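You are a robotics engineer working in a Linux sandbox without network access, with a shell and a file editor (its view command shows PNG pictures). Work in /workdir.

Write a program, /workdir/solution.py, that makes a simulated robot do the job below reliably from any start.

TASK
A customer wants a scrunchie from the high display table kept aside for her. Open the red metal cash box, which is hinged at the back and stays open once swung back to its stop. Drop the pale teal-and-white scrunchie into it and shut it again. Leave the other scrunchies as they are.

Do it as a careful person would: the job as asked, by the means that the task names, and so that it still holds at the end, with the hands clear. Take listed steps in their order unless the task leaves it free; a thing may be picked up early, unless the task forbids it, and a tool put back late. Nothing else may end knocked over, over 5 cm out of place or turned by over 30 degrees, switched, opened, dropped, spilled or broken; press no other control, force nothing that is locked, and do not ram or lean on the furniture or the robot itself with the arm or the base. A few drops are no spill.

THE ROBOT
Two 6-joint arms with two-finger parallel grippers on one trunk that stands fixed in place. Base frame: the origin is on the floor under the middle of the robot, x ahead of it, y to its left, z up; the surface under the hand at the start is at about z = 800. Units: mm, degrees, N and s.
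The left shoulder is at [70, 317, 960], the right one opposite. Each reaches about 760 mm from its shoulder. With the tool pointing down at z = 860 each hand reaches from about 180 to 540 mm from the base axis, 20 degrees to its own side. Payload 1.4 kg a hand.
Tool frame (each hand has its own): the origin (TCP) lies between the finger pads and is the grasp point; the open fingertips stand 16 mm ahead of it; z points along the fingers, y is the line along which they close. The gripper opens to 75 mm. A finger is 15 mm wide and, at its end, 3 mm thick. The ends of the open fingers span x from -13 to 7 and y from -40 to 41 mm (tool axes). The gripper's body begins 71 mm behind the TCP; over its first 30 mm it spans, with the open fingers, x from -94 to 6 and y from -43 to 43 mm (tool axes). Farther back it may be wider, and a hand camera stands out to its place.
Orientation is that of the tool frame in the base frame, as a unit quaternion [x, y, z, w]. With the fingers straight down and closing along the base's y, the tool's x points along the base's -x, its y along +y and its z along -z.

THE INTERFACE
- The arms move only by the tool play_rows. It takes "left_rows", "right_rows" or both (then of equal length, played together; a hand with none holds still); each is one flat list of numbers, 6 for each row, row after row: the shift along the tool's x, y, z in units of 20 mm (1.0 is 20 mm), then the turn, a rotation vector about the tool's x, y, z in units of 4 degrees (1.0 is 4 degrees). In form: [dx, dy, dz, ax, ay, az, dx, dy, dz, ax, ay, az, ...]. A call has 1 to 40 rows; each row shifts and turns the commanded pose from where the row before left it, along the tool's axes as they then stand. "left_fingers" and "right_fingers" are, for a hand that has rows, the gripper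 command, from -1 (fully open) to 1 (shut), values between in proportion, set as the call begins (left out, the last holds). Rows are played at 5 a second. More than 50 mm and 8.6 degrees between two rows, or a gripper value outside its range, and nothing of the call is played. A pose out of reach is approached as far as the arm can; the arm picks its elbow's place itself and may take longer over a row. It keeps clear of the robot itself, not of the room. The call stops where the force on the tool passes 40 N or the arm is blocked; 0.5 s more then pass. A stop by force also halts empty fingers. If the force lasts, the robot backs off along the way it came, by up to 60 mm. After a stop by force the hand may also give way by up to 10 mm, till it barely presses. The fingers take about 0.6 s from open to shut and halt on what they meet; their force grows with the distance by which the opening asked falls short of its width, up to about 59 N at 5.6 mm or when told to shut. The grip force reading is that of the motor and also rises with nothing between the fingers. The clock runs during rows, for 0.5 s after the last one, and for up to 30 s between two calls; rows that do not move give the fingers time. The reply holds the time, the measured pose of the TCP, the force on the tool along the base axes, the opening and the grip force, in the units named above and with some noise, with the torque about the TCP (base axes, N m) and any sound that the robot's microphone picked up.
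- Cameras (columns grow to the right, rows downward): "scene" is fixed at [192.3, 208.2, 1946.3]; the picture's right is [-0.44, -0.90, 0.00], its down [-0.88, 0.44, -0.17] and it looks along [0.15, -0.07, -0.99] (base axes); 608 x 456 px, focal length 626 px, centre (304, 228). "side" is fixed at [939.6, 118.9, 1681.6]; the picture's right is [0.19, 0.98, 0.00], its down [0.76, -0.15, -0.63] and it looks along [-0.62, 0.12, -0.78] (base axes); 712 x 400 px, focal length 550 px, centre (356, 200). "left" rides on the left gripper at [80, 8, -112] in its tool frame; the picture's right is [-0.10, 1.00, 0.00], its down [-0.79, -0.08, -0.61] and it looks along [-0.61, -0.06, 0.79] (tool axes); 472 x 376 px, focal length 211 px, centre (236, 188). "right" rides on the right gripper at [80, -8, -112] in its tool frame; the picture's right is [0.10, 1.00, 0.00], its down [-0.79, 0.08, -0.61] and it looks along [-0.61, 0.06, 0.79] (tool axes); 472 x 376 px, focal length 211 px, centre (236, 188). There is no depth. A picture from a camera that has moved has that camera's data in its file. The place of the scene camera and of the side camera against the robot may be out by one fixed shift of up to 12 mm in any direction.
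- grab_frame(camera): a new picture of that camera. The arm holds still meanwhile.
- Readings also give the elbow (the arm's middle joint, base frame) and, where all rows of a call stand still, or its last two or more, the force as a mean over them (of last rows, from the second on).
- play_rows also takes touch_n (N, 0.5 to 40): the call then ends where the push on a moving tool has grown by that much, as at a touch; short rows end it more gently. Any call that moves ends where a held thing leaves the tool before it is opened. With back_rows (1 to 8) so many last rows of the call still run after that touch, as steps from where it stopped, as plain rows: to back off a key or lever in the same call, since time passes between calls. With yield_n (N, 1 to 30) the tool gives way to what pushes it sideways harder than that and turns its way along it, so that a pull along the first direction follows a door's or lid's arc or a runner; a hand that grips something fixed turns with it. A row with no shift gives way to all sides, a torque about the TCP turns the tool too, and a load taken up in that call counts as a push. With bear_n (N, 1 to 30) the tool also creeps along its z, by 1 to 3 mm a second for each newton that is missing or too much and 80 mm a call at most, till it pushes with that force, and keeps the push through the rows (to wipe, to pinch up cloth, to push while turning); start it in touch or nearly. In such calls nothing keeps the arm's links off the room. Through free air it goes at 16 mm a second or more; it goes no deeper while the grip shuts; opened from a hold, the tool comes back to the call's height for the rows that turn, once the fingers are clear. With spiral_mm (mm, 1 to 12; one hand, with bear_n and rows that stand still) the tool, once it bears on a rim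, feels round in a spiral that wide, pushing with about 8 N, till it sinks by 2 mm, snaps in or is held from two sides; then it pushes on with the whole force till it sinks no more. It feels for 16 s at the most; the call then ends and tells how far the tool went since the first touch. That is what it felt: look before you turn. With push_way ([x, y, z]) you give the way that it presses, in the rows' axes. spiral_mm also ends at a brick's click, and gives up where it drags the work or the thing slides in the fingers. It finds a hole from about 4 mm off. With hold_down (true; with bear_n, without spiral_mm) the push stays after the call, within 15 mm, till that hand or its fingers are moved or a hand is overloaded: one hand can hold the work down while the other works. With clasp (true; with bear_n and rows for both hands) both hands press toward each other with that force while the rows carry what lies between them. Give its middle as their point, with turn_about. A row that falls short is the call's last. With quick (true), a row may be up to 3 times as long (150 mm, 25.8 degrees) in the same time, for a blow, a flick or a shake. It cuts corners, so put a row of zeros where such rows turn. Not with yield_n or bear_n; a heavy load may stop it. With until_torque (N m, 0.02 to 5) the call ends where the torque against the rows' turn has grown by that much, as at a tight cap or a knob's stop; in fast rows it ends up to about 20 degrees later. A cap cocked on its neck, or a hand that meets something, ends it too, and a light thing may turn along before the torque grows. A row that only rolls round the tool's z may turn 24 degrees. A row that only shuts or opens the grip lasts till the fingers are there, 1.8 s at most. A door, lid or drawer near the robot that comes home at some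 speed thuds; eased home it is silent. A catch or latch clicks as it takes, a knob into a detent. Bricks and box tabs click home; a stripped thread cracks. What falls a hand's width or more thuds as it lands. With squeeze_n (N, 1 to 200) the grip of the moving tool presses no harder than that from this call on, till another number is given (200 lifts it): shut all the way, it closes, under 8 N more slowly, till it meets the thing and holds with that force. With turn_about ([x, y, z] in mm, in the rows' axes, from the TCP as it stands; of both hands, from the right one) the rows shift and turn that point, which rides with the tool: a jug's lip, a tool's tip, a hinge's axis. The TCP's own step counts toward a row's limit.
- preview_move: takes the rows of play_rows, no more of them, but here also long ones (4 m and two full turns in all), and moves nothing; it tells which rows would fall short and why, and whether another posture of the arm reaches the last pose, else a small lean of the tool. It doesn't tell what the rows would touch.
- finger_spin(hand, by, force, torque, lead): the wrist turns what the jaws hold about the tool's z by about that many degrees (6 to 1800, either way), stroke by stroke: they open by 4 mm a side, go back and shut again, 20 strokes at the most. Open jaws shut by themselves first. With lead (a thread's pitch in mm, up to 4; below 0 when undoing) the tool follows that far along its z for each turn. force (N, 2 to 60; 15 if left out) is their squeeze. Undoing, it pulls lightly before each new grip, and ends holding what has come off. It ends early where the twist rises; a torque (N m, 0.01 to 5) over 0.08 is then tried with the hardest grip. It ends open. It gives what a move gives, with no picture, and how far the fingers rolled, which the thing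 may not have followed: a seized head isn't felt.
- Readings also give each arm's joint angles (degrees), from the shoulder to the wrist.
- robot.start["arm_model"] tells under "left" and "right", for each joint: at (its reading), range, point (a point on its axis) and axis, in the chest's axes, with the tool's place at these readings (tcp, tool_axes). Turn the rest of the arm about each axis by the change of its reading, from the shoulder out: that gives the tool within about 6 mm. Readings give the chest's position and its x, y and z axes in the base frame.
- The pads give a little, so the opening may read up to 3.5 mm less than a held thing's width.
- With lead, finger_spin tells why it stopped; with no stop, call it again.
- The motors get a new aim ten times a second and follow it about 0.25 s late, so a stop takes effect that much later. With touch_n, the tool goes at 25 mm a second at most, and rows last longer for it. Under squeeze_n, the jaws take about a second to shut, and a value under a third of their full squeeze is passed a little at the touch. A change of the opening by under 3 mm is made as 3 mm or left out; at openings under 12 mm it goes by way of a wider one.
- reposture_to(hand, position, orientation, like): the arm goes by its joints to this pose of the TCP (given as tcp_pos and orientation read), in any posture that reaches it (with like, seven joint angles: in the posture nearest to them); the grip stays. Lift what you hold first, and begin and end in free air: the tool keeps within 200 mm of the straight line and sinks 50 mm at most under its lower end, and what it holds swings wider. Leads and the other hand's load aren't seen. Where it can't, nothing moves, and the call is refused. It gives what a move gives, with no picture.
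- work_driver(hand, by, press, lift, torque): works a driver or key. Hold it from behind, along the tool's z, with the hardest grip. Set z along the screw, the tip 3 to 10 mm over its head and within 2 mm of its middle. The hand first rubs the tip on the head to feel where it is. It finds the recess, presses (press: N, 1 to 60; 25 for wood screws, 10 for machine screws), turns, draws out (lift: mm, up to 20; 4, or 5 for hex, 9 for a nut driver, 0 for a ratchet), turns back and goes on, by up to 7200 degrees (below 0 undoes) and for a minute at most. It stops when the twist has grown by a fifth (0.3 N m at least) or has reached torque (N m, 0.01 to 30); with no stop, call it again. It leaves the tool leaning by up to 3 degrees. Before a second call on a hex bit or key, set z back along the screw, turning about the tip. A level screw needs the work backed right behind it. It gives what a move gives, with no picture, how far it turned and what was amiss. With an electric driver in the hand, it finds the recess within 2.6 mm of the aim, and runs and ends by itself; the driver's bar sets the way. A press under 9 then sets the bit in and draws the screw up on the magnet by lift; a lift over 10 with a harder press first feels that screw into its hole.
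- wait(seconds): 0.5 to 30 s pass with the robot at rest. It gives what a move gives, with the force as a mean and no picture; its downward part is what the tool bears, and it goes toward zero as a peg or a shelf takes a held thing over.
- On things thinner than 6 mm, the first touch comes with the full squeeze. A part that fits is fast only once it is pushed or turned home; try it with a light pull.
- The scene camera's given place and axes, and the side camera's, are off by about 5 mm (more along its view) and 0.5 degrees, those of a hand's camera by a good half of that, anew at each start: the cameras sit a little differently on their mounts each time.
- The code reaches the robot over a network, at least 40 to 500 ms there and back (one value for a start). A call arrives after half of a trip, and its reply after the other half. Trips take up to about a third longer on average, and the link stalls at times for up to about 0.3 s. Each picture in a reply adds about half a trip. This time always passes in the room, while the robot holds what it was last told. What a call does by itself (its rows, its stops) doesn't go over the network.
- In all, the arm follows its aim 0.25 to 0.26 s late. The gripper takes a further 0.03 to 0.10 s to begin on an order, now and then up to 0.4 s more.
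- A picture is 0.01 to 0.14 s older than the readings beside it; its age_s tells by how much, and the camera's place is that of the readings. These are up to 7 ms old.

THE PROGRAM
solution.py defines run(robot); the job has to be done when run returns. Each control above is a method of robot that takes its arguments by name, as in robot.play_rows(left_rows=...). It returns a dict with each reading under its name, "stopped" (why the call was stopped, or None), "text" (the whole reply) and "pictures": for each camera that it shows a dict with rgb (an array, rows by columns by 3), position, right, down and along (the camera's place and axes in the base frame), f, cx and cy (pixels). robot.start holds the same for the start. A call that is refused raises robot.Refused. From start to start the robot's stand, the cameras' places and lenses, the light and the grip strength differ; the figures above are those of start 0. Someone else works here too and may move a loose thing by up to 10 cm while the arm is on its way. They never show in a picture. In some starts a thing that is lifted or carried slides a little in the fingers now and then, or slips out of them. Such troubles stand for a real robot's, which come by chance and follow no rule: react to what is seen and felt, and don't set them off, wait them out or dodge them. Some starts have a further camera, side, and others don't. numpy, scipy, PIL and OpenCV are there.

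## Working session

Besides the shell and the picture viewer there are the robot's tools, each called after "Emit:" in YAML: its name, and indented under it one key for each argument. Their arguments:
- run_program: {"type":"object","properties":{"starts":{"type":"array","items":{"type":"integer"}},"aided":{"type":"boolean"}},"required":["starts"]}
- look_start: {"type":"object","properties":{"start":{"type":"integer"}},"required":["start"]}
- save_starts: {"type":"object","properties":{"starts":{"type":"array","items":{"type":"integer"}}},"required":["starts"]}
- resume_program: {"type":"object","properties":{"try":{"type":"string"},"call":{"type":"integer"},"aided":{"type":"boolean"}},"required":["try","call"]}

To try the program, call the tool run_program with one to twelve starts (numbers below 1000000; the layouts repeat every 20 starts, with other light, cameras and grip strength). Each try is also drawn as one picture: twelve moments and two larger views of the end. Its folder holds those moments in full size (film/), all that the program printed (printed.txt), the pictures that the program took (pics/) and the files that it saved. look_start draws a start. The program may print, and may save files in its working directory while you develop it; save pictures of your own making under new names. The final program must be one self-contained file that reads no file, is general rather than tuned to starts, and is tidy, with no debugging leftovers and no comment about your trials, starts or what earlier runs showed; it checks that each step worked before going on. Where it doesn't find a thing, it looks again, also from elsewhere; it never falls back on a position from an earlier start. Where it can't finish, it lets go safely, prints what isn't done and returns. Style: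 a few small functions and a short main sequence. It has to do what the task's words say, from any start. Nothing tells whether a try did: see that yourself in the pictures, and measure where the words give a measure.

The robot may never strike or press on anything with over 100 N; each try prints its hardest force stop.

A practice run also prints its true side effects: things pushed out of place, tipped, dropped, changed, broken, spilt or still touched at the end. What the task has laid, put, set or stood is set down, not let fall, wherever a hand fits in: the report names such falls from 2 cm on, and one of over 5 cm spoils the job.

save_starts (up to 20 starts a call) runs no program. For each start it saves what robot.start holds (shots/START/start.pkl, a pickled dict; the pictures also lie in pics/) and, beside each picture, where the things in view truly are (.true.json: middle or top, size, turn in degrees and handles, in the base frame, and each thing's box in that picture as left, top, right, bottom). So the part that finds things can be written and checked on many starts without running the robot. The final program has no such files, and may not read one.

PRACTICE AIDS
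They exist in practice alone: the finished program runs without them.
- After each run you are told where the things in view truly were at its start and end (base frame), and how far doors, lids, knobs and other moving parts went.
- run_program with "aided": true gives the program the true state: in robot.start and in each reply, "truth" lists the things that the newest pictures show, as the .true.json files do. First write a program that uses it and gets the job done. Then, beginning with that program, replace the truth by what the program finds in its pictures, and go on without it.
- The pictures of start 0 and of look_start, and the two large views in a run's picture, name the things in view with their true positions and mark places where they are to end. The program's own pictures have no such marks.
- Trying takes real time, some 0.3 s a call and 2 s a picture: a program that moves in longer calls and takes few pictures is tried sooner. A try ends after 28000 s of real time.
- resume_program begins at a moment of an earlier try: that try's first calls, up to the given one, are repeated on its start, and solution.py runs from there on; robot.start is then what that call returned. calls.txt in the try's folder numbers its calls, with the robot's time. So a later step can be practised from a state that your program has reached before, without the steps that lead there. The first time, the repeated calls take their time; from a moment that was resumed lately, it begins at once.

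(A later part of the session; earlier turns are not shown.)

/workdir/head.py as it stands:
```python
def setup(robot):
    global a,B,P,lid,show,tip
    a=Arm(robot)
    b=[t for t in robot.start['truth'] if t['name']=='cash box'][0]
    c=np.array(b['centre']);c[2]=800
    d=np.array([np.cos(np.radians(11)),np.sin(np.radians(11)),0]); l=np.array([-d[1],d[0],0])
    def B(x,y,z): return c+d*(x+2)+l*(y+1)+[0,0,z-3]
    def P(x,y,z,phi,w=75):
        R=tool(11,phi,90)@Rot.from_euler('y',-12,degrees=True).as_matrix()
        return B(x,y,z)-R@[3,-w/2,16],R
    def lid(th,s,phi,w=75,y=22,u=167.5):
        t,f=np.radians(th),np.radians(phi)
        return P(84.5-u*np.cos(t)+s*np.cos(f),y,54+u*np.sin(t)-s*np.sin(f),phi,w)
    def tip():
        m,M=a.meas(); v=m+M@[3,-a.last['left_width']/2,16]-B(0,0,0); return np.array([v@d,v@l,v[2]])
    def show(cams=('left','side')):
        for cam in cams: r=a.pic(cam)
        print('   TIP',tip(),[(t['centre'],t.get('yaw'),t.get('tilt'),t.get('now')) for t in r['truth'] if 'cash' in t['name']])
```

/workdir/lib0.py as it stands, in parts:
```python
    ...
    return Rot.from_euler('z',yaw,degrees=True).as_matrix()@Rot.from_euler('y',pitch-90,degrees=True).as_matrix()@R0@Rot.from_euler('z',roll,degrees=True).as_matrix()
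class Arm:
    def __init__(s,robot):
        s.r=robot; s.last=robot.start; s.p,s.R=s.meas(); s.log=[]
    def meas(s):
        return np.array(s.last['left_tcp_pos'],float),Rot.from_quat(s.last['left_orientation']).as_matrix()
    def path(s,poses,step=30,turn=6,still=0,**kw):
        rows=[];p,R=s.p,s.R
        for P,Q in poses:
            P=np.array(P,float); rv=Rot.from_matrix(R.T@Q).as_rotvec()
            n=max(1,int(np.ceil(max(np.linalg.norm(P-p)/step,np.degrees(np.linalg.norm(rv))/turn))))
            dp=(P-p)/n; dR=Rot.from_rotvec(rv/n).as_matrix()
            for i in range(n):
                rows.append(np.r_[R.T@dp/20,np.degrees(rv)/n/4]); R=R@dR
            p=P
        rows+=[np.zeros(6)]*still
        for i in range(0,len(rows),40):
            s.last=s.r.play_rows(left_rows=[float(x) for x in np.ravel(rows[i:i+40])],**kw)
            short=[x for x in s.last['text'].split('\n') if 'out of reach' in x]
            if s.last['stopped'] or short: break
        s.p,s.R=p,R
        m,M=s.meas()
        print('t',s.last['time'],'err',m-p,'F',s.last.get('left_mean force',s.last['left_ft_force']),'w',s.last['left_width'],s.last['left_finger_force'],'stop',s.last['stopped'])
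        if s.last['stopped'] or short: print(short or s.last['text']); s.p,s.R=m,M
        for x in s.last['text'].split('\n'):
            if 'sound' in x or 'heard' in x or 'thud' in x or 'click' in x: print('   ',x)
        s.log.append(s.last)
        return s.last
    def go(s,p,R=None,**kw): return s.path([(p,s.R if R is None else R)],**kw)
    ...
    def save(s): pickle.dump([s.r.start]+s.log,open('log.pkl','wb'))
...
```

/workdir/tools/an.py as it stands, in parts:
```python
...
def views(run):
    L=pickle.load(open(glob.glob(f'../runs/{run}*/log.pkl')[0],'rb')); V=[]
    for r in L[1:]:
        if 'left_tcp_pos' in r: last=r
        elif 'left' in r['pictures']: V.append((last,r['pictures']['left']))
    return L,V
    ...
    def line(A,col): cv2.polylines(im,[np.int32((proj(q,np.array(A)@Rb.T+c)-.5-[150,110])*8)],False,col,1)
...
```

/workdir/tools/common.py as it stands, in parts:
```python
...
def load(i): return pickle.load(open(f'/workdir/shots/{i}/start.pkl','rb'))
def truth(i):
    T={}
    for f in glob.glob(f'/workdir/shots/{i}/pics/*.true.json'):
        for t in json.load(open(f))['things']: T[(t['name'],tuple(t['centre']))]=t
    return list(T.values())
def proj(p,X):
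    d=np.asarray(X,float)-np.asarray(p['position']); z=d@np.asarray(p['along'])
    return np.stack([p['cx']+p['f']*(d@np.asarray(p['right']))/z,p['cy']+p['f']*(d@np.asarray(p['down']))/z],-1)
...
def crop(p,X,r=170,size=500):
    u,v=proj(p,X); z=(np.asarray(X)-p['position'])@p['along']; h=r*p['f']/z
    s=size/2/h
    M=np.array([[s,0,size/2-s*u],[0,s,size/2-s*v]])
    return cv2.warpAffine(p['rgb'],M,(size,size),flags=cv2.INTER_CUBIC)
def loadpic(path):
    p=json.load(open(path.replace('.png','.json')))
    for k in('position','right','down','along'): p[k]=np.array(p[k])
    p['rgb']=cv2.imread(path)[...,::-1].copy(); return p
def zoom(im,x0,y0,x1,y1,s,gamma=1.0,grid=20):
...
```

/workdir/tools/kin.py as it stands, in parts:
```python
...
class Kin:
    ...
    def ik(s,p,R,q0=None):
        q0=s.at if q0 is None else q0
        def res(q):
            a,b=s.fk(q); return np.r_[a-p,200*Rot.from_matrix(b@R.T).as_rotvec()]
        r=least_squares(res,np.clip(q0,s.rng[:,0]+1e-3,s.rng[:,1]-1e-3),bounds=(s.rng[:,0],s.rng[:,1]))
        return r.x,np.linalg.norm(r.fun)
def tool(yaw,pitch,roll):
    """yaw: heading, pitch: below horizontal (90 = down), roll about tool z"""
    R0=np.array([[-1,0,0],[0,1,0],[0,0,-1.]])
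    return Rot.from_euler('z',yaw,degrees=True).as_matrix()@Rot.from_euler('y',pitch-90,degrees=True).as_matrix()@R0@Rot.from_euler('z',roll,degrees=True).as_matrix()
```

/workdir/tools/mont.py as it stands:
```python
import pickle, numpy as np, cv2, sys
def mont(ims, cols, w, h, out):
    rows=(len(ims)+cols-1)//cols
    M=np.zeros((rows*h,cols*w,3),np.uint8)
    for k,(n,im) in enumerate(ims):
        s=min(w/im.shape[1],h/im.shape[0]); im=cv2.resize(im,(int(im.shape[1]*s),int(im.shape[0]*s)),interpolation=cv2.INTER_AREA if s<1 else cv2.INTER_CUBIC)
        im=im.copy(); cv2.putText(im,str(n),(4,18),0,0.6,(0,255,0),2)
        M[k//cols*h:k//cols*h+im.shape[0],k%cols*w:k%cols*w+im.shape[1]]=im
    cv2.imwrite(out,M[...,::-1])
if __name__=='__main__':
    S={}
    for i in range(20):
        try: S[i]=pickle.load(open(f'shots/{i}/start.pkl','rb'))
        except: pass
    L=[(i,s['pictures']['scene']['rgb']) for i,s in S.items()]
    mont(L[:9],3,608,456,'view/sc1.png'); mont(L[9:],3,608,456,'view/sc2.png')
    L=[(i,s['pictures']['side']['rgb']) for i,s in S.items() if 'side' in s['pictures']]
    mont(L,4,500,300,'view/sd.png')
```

```bash
cd /workdir/tools && python3 an.py 2>&1 | head -3; cat > reach.py <<'E'
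from common import *
from kin import *
np.set_printoptions(precision=0,suppress=True,linewidth=200)
st=load(0); Rb=Rot.from_euler('z',11,degrees=True).as_matrix()
print(Kin(st).rng.tolist())
for hand,heads,roll in(('left',(30,15,0,-15,-30,-45,-60,-75),90),('right',(20,35,50,65,80),-90)):
  k=Kin(st,hand)
  for c in((386,172),(457,243)):
    tip=np.array([*c,800])+Rb@[-83,0,50]
    for h in heads:
        out=[]
        for ph in(10,20,30,40,50):
            R=tool(11+h,ph,roll); p=tip-R@[3,0,16]
            best=min((k.ik(p,R,q0) for q0 in(None,np.array([20,0,150,-20,90,0.]))),key=lambda r:r[1])
            W=p+R@[-44,0,-240]
            out.append(f"{'ok' if best[1]<1 else '--'} el{best[0][2]:4.0f} W{W}")
        print(hand,c,h,' | '.join(out))
E
python3 reach.py
```

```text
[-0.8 -0.3  0.3 -1.9 -2.7  0.5 -1.3  3.5  3.9 -0.2  0.  -0.  -6.4  4.8  0.8] [np.float64(0.28), np.float64(0.2), np.float64(0.15), np.float64(0.24), np.float64(0.24), np.float64(0.26), np.float64(0.17)]
tip [-123.3   42.4   78.8] read [-121.4   44.1   75.8]
tip [-100.9   19.7   50.5] read [-98.7  21.   47.4]
[[-148.0, 173.0], [-88.0, 118.0], [2.0, 175.0], [-88.0, 88.0], [2.0, 178.0], [-118.0, 118.0]]
left (386, 172) 30 ok el 101 W[145. -45. 894.] | ok el 109 W[154. -37. 938.] | ok el 114 W[168. -25. 978.] | ok el 116 W[ 187.   -8. 1015.] | ok el 117 W[ 211.   13. 1046.]
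left (386, 172) 15 ok el 124 W[ 99.   3. 894.] | ok el 129 W[109.   8. 938.] | ok el 131 W[126.  17. 978.] | ok el 130 W[ 149.   28. 1015.] | ok el 129 W[ 177.   42. 1046.]
left (386, 172) 0 ok el 155 W[ 66.  62. 894.] | ok el 151 W[ 77.  64. 938.] | ok el 148 W[ 96.  68. 978.] | ok el 144 W[ 121.   73. 1015.] | ok el 140 W[ 152.   79. 1046.]
left (386, 172) -15 -- el 168 W[ 50. 127. 894.] | ok el 168 W[ 61. 126. 938.] | ok el 163 W[ 80. 125. 978.] | ok el 157 W[ 106.  123. 1015.] | ok el 150 W[ 137.  121. 1046.]
left (386, 172) -30 -- el 175 W[ 51. 194. 894.] | -- el 175 W[ 62. 190. 938.] | ok el 175 W[ 80. 184. 978.] | ok el 167 W[ 104.  176. 1015.] | ok el 158 W[ 134.  165. 1046.]
left (386, 172) -45 -- el 175 W[ 69. 258. 894.] | -- el 175 W[ 79. 252. 938.] | -- el 175 W[ 94. 241. 978.] | ok el 174 W[ 116.  227. 1015.] | ok el 164 W[ 142.  209. 1046.]
left (386, 172) -60 -- el 175 W[104. 316. 894.] | -- el 175 W[111. 307. 938.] | -- el 175 W[124. 293. 978.] | -- el 175 W[ 140.  273. 1015.] | ok el 166 W[ 161.  250. 1046.]
left (386, 172) -75 -- el 175 W[152. 362. 894.] | -- el 175 W[157. 352. 938.] | -- el 175 W[165. 335. 978.] | -- el 173 W[ 176.  312. 1015.] | -- el 164 W[ 190.  283. 1046.]
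left (457, 243) 30 ok el 129 W[216.  26. 894.] | ok el 128 W[225.  34. 938.] | ok el 127 W[239.  46. 978.] | ok el 125 W[ 258.   63. 1015.] | ok el 122 W[ 282.   84. 1046.]
left (457, 243) 15 ok el 152 W[170.  74. 894.] | ok el 149 W[180.  79. 938.] | ok el 145 W[197.  88. 978.] | ok el 140 W[ 220.   99. 1015.] | ok el 134 W[ 248.  113. 1046.]
left (457, 243) 0 -- el 163 W[137. 133. 894.] | ok el 163 W[148. 135. 938.] | ok el 159 W[167. 139. 978.] | ok el 152 W[ 192.  144. 1015.] | ok el 144 W[ 223.  150. 1046.]
left (457, 243) -15 -- el 171 W[121. 198. 894.] | ok el 173 W[132. 197. 938.] | ok el 169 W[151. 196. 978.] | ok el 162 W[ 177.  194. 1015.] | ok el 152 W[ 208.  192. 1046.]
left (457, 243) -30 -- el 175 W[122. 265. 894.] | -- el 175 W[133. 261. 938.] | -- el 175 W[151. 255. 978.] | ok el 167 W[ 175.  247. 1015.] | ok el 157 W[ 205.  236. 1046.]
left (457, 243) -45 -- el 175 W[140. 329. 894.] | -- el 175 W[150. 323. 938.] | -- el 175 W[165. 312. 978.] | ok el 168 W[ 187.  298. 1015.] | ok el 158 W[ 213.  280. 1046.]
left (457, 243) -60 -- el 173 W[175. 387. 894.] | ok el 174 W[182. 378. 938.] | -- el 172 W[195. 364. 978.] | -- el 165 W[ 211.  344. 1015.] | -- el 156 W[ 232.  321. 1046.]
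left (457, 243) -75 -- el 166 W[223. 433. 894.] | -- el 170 W[228. 423. 938.] | -- el 170 W[236. 406. 978.] | -- el 164 W[ 247.  383. 1015.] | -- el 156 W[ 261.  354. 1046.]
right (386, 172) 20 ok el 116 W[ 64.  67. 894.] | ok el 114 W[ 74.  73. 938.] | ok el 109 W[ 90.  82. 978.] | ok el 101 W[ 112.   95. 1015.] | ok el  91 W[ 139.  112. 1046.]
right (386, 172) 35 ok el 127 W[ 96.   7. 894.] | ok el 126 W[104.  16. 938.] | ok el 121 W[117.  29. 978.] | ok el 113 W[ 134.   48. 1015.] | ok el 102 W[ 156.   70. 1046.]
right (386, 172) 50 ok el 134 W[141. -42. 894.] | ok el 133 W[147. -31. 938.] | ok el 128 W[156. -15. 978.] | ok el 120 W[ 168.    7. 1015.] | ok el 109 W[ 184.   35. 1046.]
right (386, 172) 65 ok el 136 W[198. -77. 894.] | ok el 136 W[201. -66. 938.] | ok el 131 W[205. -48. 978.] | ok el 123 W[ 211.  -23. 1015.] | ok el 112 W[ 219.    8. 1046.]
right (386, 172) 80 ok el 134 W[262. -97. 894.] | ok el 133 W[262. -85. 938.] | ok el 128 W[261. -66. 978.] | ok el 121 W[ 261.  -41. 1015.] | ok el 111 W[ 260.   -9. 1046.]
right (457, 243) 20 ok el  90 W[135. 138. 894.] | ok el  87 W[145. 144. 938.] | ok el  80 W[161. 153. 978.] | ok el  68 W[ 183.  166. 1015.] | ok el  51 W[ 210.  183. 1046.]
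right (457, 243) 35 ok el 102 W[167.  78. 894.] | ok el 100 W[175.  87. 938.] | ok el  94 W[188. 100. 978.] | ok el  83 W[ 205.  119. 1015.] | ok el  68 W[ 227.  141. 1046.]
right (457, 243) 50 ok el 109 W[212.  29. 894.] | ok el 107 W[218.  40. 938.] | ok el 101 W[227.  56. 978.] | ok el  91 W[ 239.   78. 1015.] | ok el  77 W[ 255.  106. 1046.]
right (457, 243) 65 ok el 111 W[269.  -6. 894.] | ok el 109 W[272.   5. 938.] | ok el 103 W[276.  23. 978.] | ok el  94 W[ 282.   48. 1015.] | ok el  81 W[ 290.   79. 1046.]
right (457, 243) 80 ok el 107 W[333. -26. 894.] | ok el 105 W[333. -14. 938.] | ok el 100 W[332.   5. 978.] | ok el  90 W[ 332.   30. 1015.] | ok el  78 W[ 331.   62. 1046.]
```

View /workdir/shots/0/pics/000_scene.png

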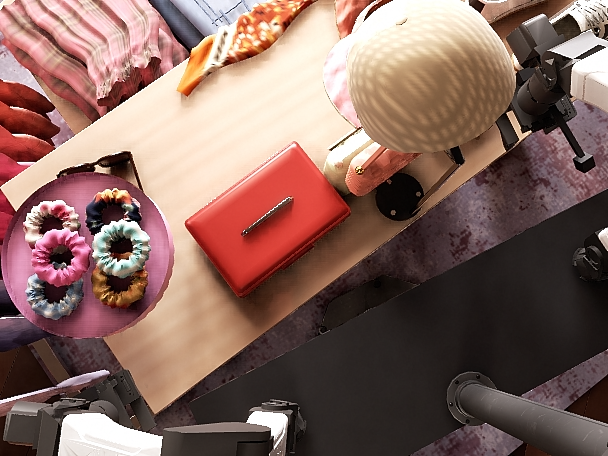

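```bash
cd /workdir && sed -i "s/^        print('t',s.last/        if VERBOSE or s.last['stopped']: print('t',s.last/; s/^class Arm:/VERBOSE=False\nclass Arm:/" lib0.py && cat > body.py <<'E'
def run(robot):
    setup(robot)
    R=tool(11,35,90)
    def H(x,y,z): return B(x,y,z)-R@[3,0,16],R
    a.go([210,470,1050],tool(10,80,0))
    a.go(*P(-130,60,150,55),left_fingers=1)
    a.go(*H(-115,0,70),still=2)
    for y,z in((0,33),(30,33),(0,20),(0,47),(0,61),(60,61),(0,33),(-30,33)):
        a.go(*H(-108,y,z+14),step=10,still=1)
        out=[]
        for x in(-92,-86,-82,-79,-76):
            a.go(*H(x,y,z-(x+83)*.7),step=3,still=2); out.append(tip()[[0,2]])
        print(y,z,*out,a.last['left_mean force']); show(('left',))
        a.go(*H(-108,y,z+14),step=10,still=1)
    a.save()
E
cat lib0.py head.py body.py > solution.py
```

```text
(no output)
```

Emit:
run_program:
  starts: [12]
  aided: true

```text
start 12: the program ran to its end; ended at 103 s after 67 calls; force stops 0; side effects: none; picture: runs/011_start12/film.png
truly, at the start (base frame, mm): scrunchie middle [497.0, 473.0, 971.0], turned -10.0 degrees; cash box middle [457.0, 243.0, 826.0], turned -79.0 degrees; shoe riser middle [515.0, -407.0, 828.0], turned 100.0 degrees; sneaker middle [516.0, -412.0, 904.0], turned 94.0 degrees; zip pouch middle [503.0, -165.0, 857.0], turned 100.0 degrees; sneaker middle [656.0, -400.0, 848.0], turned 92.0 degrees; scrunchie middle [458.0, 502.0, 943.0], turned -110.0 degrees; sweater on a hanger middle [156.0, 942.0, 941.0], turned 86.0 degrees; scrunchie middle [489.0, 601.0, 943.0], turned -160.0 degrees; sweater on a hanger middle [111.0, 945.0, 941.0], turned 86.0 degrees; quilted handbag middle [484.0, 25.0, 880.0], turned 100.0 degrees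; visor middle [689.0, -121.0, 836.0], turned 96.0 degrees; woven shoulder bag middle [436.0, 11.0, 1072.0], turned 100.0 degrees; pedestal tray middle [521.0, 534.0, 873.0], turned 100.0 degrees; scrunchie middle [526.0, 563.0, 971.0], turned -60.0 degrees; buckle sandal middle [766.0, -423.0, 834.0], turned 112.0 degrees
truly, at the end (base frame, mm): scrunchie middle [497.0, 473.0, 971.0], turned -10.0 degrees; cash box middle [457.0, 243.0, 827.0], turned -79.0 degrees; cash box lid middle [455.0, 243.0, 876.0], turned to -0.0 degrees (shut 0.0, open 105.0); shoe riser middle [515.0, -407.0, 828.0], turned 100.0 degrees; sneaker middle [516.0, -412.0, 904.0], turned 94.0 degrees; zip pouch middle [503.0, -165.0, 857.0], turned 100.0 degrees; quilted handbag middle [484.0, 25.0, 880.0], turned 100.0 degrees; woven shoulder bag middle [436.0, 11.0, 1072.0], turned 100.0 degrees; sneaker middle [656.0, -400.0, 848.0], turned 92.0 degrees; visor middle [689.0, -121.0, 836.0], turned 96.0 degrees; scrunchie middle [458.0, 502.0, 943.0], turned -110.0 degrees; scrunchie middle [558.0, 469.0, 943.0], turned 100.0 degrees; pedestal tray middle [521.0, 534.0, 873.0], turned 100.0 degrees; buckle sandal middle [766.0, -423.0, 834.0], turned 112.0 degrees; scrunchie middle [526.0, 563.0, 971.0], turned -60.0 degrees; sunglasses middle [633.0, 490.0, 826.0], turned 82.0 degrees
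truly, parts that move: cash box lid turns from 0 (shut) to 105 (open) degrees: -0 at the start, -0 to -0 on the way, -0 at the end
0 33 [-95.2  38.7] [-89.4  34.8] [-85.3  32.5] [-82.5  30.4] [-80.3  26.2] [-3.33, 0.08, 2.32]
   TIP [-80.3   3.4  26.2] [([457.0, 243.0, 827.0], -79.0, 0, None), ([455.0, 243.0, 876.0], None, None, -0.0)]
30 33 [-94.8  39.8] [-89.6  34.8] [-85.2  32. ] [-82.6  30.9] [-80.9  26.8] [-3.48, -0.45, 2.47]
   TIP [-80.9  33.6  26.8] [([457.0, 243.0, 827.0], -79.0, 0, None), ([455.0, 243.0, 876.0], None, None, -0.0)]
0 20 [-95.2  27.5] [-88.7  23.3] [-85.1  20.9] [-82.4  18.9] [-79.4  15.5] [-3.02, 0.42, 3.01]
   TIP [-79.4   2.4  15.5] [([457.0, 243.0, 827.0], -79.0, 0, None), ([455.0, 243.0, 876.0], None, None, -0.0)]
0 47 [-95.9  54.6] [-90.1  49.8] [-86.6  47.6] [-83.6  45.5] [-82.1  41.6] [-3.98, 0.8, 1.64]
   TIP [-82.1   3.4  41.6] [([457.0, 243.0, 827.0], -79.0, 0, None), ([455.0, 243.0, 876.0], None, None, -0.0)]
0 61 [-96.4  68.2] [-89.6  64.8] [-89.   58.3] [-86.6  55.4] [-84.5  53.1] [-4.8, 0.96, 1.73]
   TIP [-84.5   4.4  53.1] [([457.0, 243.0, 827.0], -79.0, 0, None), ([455.0, 243.0, 876.0], None, None, -0.0)]
60 61 [-96.5  69. ] [-91.2  63.7] [-87.9  60.4] [-85.4  58.9] [-82.9  55.8] [-4.14, 0.61, 1.59]
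   TIP [-82.9  63.3  55.8] [([457.0, 243.0, 827.0], -79.0, 0, None), ([455.0, 243.0, 876.0], None, None, -0.0)]
0 33 [-97.4  41.4] [-90.9  37.4] [-86.8  34.6] [-83.4  32.7] [-81.2  30.8] [-2.53, 1.0, 2.34]
   TIP [-81.2   2.3  30.8] [([457.0, 243.0, 827.0], -79.0, 0, None), ([455.0, 243.0, 876.0], None, None, -0.0)]
-30 33 [-97.8  43. ] [-90.7  39.3] [-87.1  36.9] [-84.2  34.3] [-80.9  32.1] [-2.97, 0.64, 2.33]
   TIP [-80.9 -26.6  32.1] [([457.0, 243.0, 827.0], -79.0, 0, None), ([455.0, 243.0, 876.0], None, None, -0.0)]
```

```bash
cd /workdir/tools && python3 - <<'E'
from common import *
from mont import mont
H=sorted(glob.glob('../runs/011_start12/pics/*left.png'))[1:]
mont([(f[-12:-4],zoom(loadpic(f)['rgb'],185,115,285,215,4,.6,0)) for f in H],4,400,400,'../view/a.png')
E
```

```text
(no output)
```

View /workdir/view/a.png

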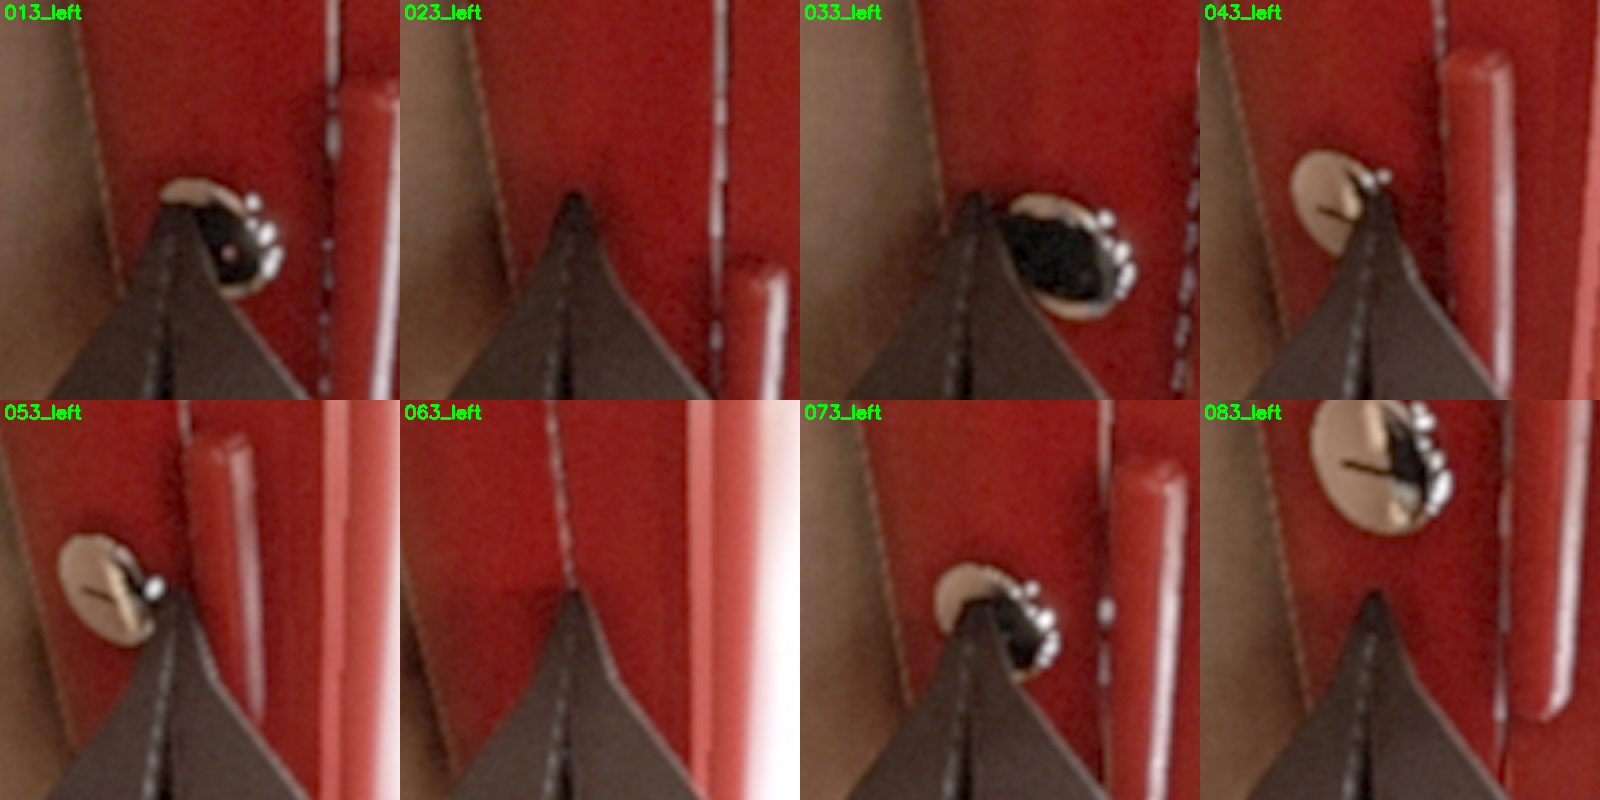

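```bash
cd /workdir && cat > body.py <<'E'
def run(robot):
    setup(robot)
    R=tool(11,80,90)
    def H(dd,dz): return B(dd-2,3,94+dz)-R@[3,0,9],R
    a.go([210,470,1050],tool(10,80,0))
    a.go(*H(0,70),left_fingers=0.1)
    a.go(*H(0,20),still=2)
    a.go(*H(0,-10),step=5,still=3)
    a.go(*H(0,-10),still=5,left_fingers=1)
    a.go(*H(12,50),step=6,still=3); show(('left',))
    for up in(30,50,75,100,140):
        a.go(*H(12,50+up),step=150,still=4,quick=True); show(('left',)); print(up,[x for x in a.last['text'].split('\n') if ':' not in x])
        a.go(*H(12,50),step=10,still=3)
    a.go(*H(0,0),step=4,still=3); show(('left',))
    a.save()
E
cat lib0.py head.py body.py > solution.py
```

```text
(no output)
```

Emit:
run_program:
  starts: [0]
  aided: true

```text
start 0: the program ran to its end; ended at 41 s after 24 calls; force stops 0; side effects: float box lid is still touched; picture: runs/012_start0/film.png
truly, at the start (base frame, mm): scrunchie middle [426.0, 403.0, 971.0], turned -10.0 degrees; cash box middle [386.0, 172.0, 826.0], turned -79.0 degrees; zip pouch middle [432.0, -236.0, 857.0], turned 100.0 degrees; shoe riser middle [444.0, -478.0, 828.0], turned 100.0 degrees; sneaker middle [445.0, -483.0, 904.0], turned 94.0 degrees; scrunchie middle [387.0, 432.0, 943.0], turned -110.0 degrees; scrunchie middle [418.0, 531.0, 943.0], turned -160.0 degrees; quilted handbag middle [414.0, -46.0, 880.0], turned 100.0 degrees; woven shoulder bag middle [365.0, -59.0, 1072.0], turned 100.0 degrees; pedestal tray middle [451.0, 463.0, 873.0], turned 100.0 degrees; scrunchie middle [456.0, 492.0, 971.0], turned -60.0 degrees; visor middle [618.0, -192.0, 836.0], turned 96.0 degrees; sneaker middle [585.0, -471.0, 848.0], turned 92.0 degrees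; sweater on a hanger middle [85.0, 871.0, 941.0], turned 86.0 degrees; sweater on a hanger middle [40.0, 875.0, 941.0], turned 86.0 degrees; scrunchie middle [488.0, 398.0, 943.0], turned 100.0 degrees
truly, at the end (base frame, mm): scrunchie middle [426.0, 403.0, 971.0], turned -10.0 degrees; cash box middle [391.0, 181.0, 827.0], turned -76.0 degrees; cash box lid middle [388.0, 180.0, 877.0], turned to 0.0 degrees (shut 0.0, open 105.0); zip pouch middle [433.0, -239.0, 857.0], turned 100.0 degrees; shoe riser middle [444.0, -478.0, 828.0], turned 100.0 degrees; sneaker middle [445.0, -483.0, 904.0], turned 94.0 degrees; scrunchie middle [488.0, 398.0, 943.0], turned 100.0 degrees; quilted handbag middle [416.0, -57.0, 880.0], turned 101.0 degrees; scrunchie middle [387.0, 432.0, 943.0], turned -110.0 degrees; woven shoulder bag middle [348.0, -73.0, 1071.0], turned 106.0 degrees; pedestal tray middle [451.0, 463.0, 873.0], turned 100.0 degrees; sunglasses middle [563.0, 419.0, 826.0], turned 82.0 degrees; scrunchie middle [456.0, 492.0, 971.0], turned -60.0 degrees; visor middle [618.0, -192.0, 836.0], turned 96.0 degrees; sneaker middle [585.0, -471.0, 848.0], turned 92.0 degrees; scrunchie middle [514.0, 495.0, 943.0], turned 150.0 degrees
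truly, parts that move: cash box lid turns from 0 (shut) to 105 (open) degrees: -0 at the start, -0 to 0.1 on the way, 0 at the end
   TIP [ -7.9   3.3 111.7] [([380.0, 172.0, 850.0], -77.0, 1, None), ([379.0, 171.0, 900.0], None, None, 0.1)]
   TIP [ -6.6   2.4 140. ] [([382.0, 171.0, 878.0], -76.0, 1, None), ([380.0, 170.0, 929.0], None, None, 0.1)]
30 []
   TIP [ -3.4  -0.2 161.5] [([386.0, 169.0, 900.0], -76.0, 0, None), ([384.0, 168.0, 950.0], None, None, 0.1)]
50 []
   TIP [ -1.   -1.7 187.6] [([392.0, 167.0, 926.0], -76.0, 3, None), ([387.0, 166.0, 976.0], None, None, 0.1)]
75 []
   TIP [  1.1  -3.7 214.6] [([398.0, 169.0, 953.0], -76.0, 7, None), ([391.0, 166.0, 1003.0], None, None, 0.1)]
100 []
['left hand out of reach, approached as far as the arm can: row 1 (row 1: joint 4 at its end (1 is at the shoulder); short by 36.0 mm and 0.0 degrees)']
   TIP [  2.8  -5.2 218.9] [([397.0, 167.0, 958.0], -76.0, 6, None), ([391.0, 164.0, 1007.0], None, None, 0.1)]
140 []
   TIP [ 2.   9.9 89.1] [([391.0, 181.0, 827.0], -76.0, 1, None), ([388.0, 180.0, 877.0], None, None, 0.0)]
```

```bash
cd /workdir/tools && python3 - <<'E'
from common import *
from scipy.spatial.transform import Rotation as Rot
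Rb=Rot.from_euler('z',11,degrees=True).as_matrix()
ims=[]
for i,cam,z in((0,'scene',800),(0,'side',800),(12,'side',800),(12,'scene',800)):
    st=load(i); p=st['pictures'][cam]; c=np.array([t for t in truth(i) if t['name']=='cash box'][0]['centre']); c[2]=0
    # top-down rectification at height z in box frame: rows = -d, cols = -l
    dd,ll=np.meshgrid(np.arange(150,-450,-1.),np.arange(200,-400,-1.),indexing='ij')
    X=np.stack([dd,ll,dd*0+z],-1)@Rb.T+c
    uv=proj(p,X).astype(np.float32)-.5
    im=cv2.remap(p['rgb'],uv,None,cv2.INTER_CUBIC); im=(255*(im/255.)**.6).astype(np.uint8)
    for k in range(-400,200,100):
        cv2.line(im,(0,150-k),(600,150-k),(0,255,255),1); cv2.putText(im,f'd{k}',(2,148-k),0,.4,(0,255,255),1)
        cv2.line(im,(200-k,0),(200-k,600),(0,255,255),1); cv2.putText(im,f'l{k}',(202-k,12),0,.4,(0,255,255),1)
    print(i,cam,Rb.T@(p['position']-c))
    ims.append(im)
save('../view/a.png',np.vstack([np.hstack(ims[:2]),np.hstack(ims[2:])]))
for t in truth(0):
    if 'bag' in t['name']: print(t)
E
```

```text
0 scene [-183.2338998    72.49460645 1946.3       ]
0 side [ 533.2968511  -157.75626328 1681.6       ]
12 side [ 147.34984343  510.15735184 1822.8       ]
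12 scene [-176.69221309   23.3433467  2001.9       ]
{'name': 'quilted handbag', 'centre': [414.0, -46.0, 880.0], 'size': [186.0, 64.0, 160.0], 'yaw': 100.0, 'tilt': 0, 'foot_top_z': [800.0, 960.0]}
{'name': 'woven shoulder bag', 'centre': [365.0, -59.0, 1072.0], 'size': [201.0, 41.0, 194.0], 'yaw': 100.0, 'tilt': 0, 'foot_top_z': [975.0, 1169.0]}
```

View /workdir/view/a.png

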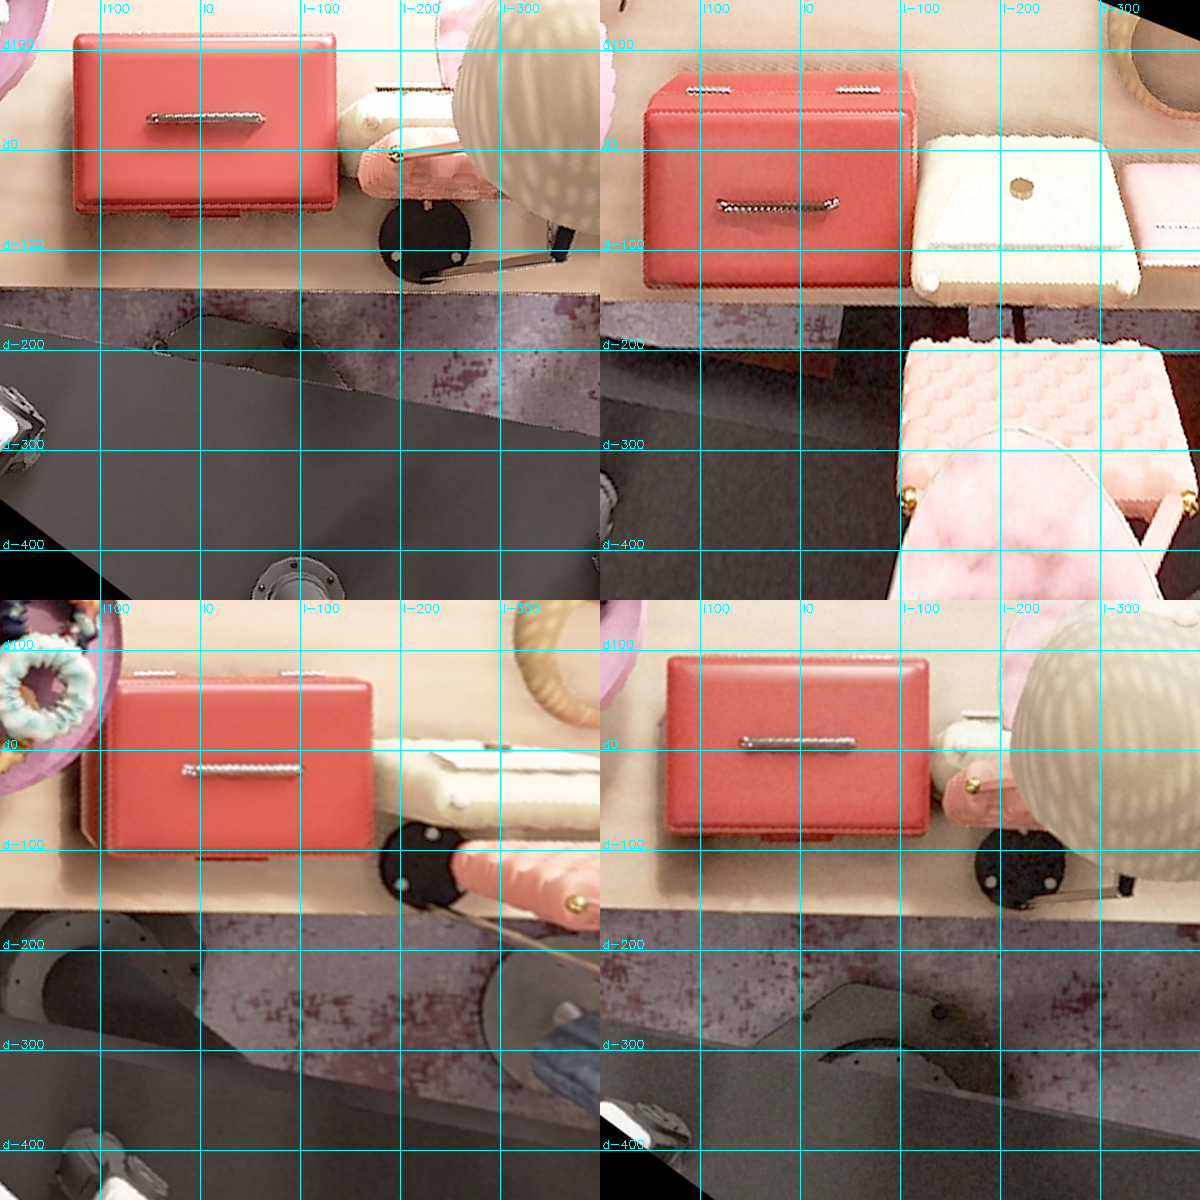

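```bash
cd /workdir/tools && python3 - <<'E'
from common import *
from mont import mont
from scipy.spatial.transform import Rotation as Rot
L=[]
def hand(p,r,h,name):
    R=Rot.from_quat(r[h+'_orientation']).as_matrix(); T=np.array(r[h+'_tcp_pos'])
    C=T+R@[-20,0,-110]; u,v=proj(p,C); z=(C-p['position'])@p['along']; hh=190*p['f']/z; s=250/hh
    im=crop(p,C,190,500); im=(255*(im/255.)**.55).astype(np.uint8)
    f=lambda X:np.int32((proj(p,T+np.array(X,float)@R.T)-[u,v])*s+250)
    for z in(-71,-101): cv2.polylines(im,[f([(6,43,z),(6,-43,z),(-94,-43,z),(-94,43,z)])],True,(0,255,255),1)
    cv2.polylines(im,[f([(0,0,16),(0,0,0),(-44,0,-101),(-44,0,-240)])],False,(255,255,0),1); cv2.circle(im,tuple(f([(80,8 if h=='left' else -8,-112)])[0]),4,(0,255,0),1)
    L.append((name,im))
for i,cam,h in((0,'side','left'),(0,'scene','right'),(3,'side','left'),(6,'side','right'),(13,'side','left'),(17,'side','right'),(18,'scene','right')):
    s=load(i); hand(s['pictures'][cam],s,h,f'{i}{cam}{h}')
G=pickle.load(open('../runs/007_start12/log.pkl','rb'))
for r in G[1:]:
    if 'left_tcp_pos' in r: last=r
    elif 'side' in r['pictures']: hand(r['pictures']['side'],last,'left','7'); break
mont(L,4,500,500,'../view/a.png')
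E
```

```text
(no output)
```

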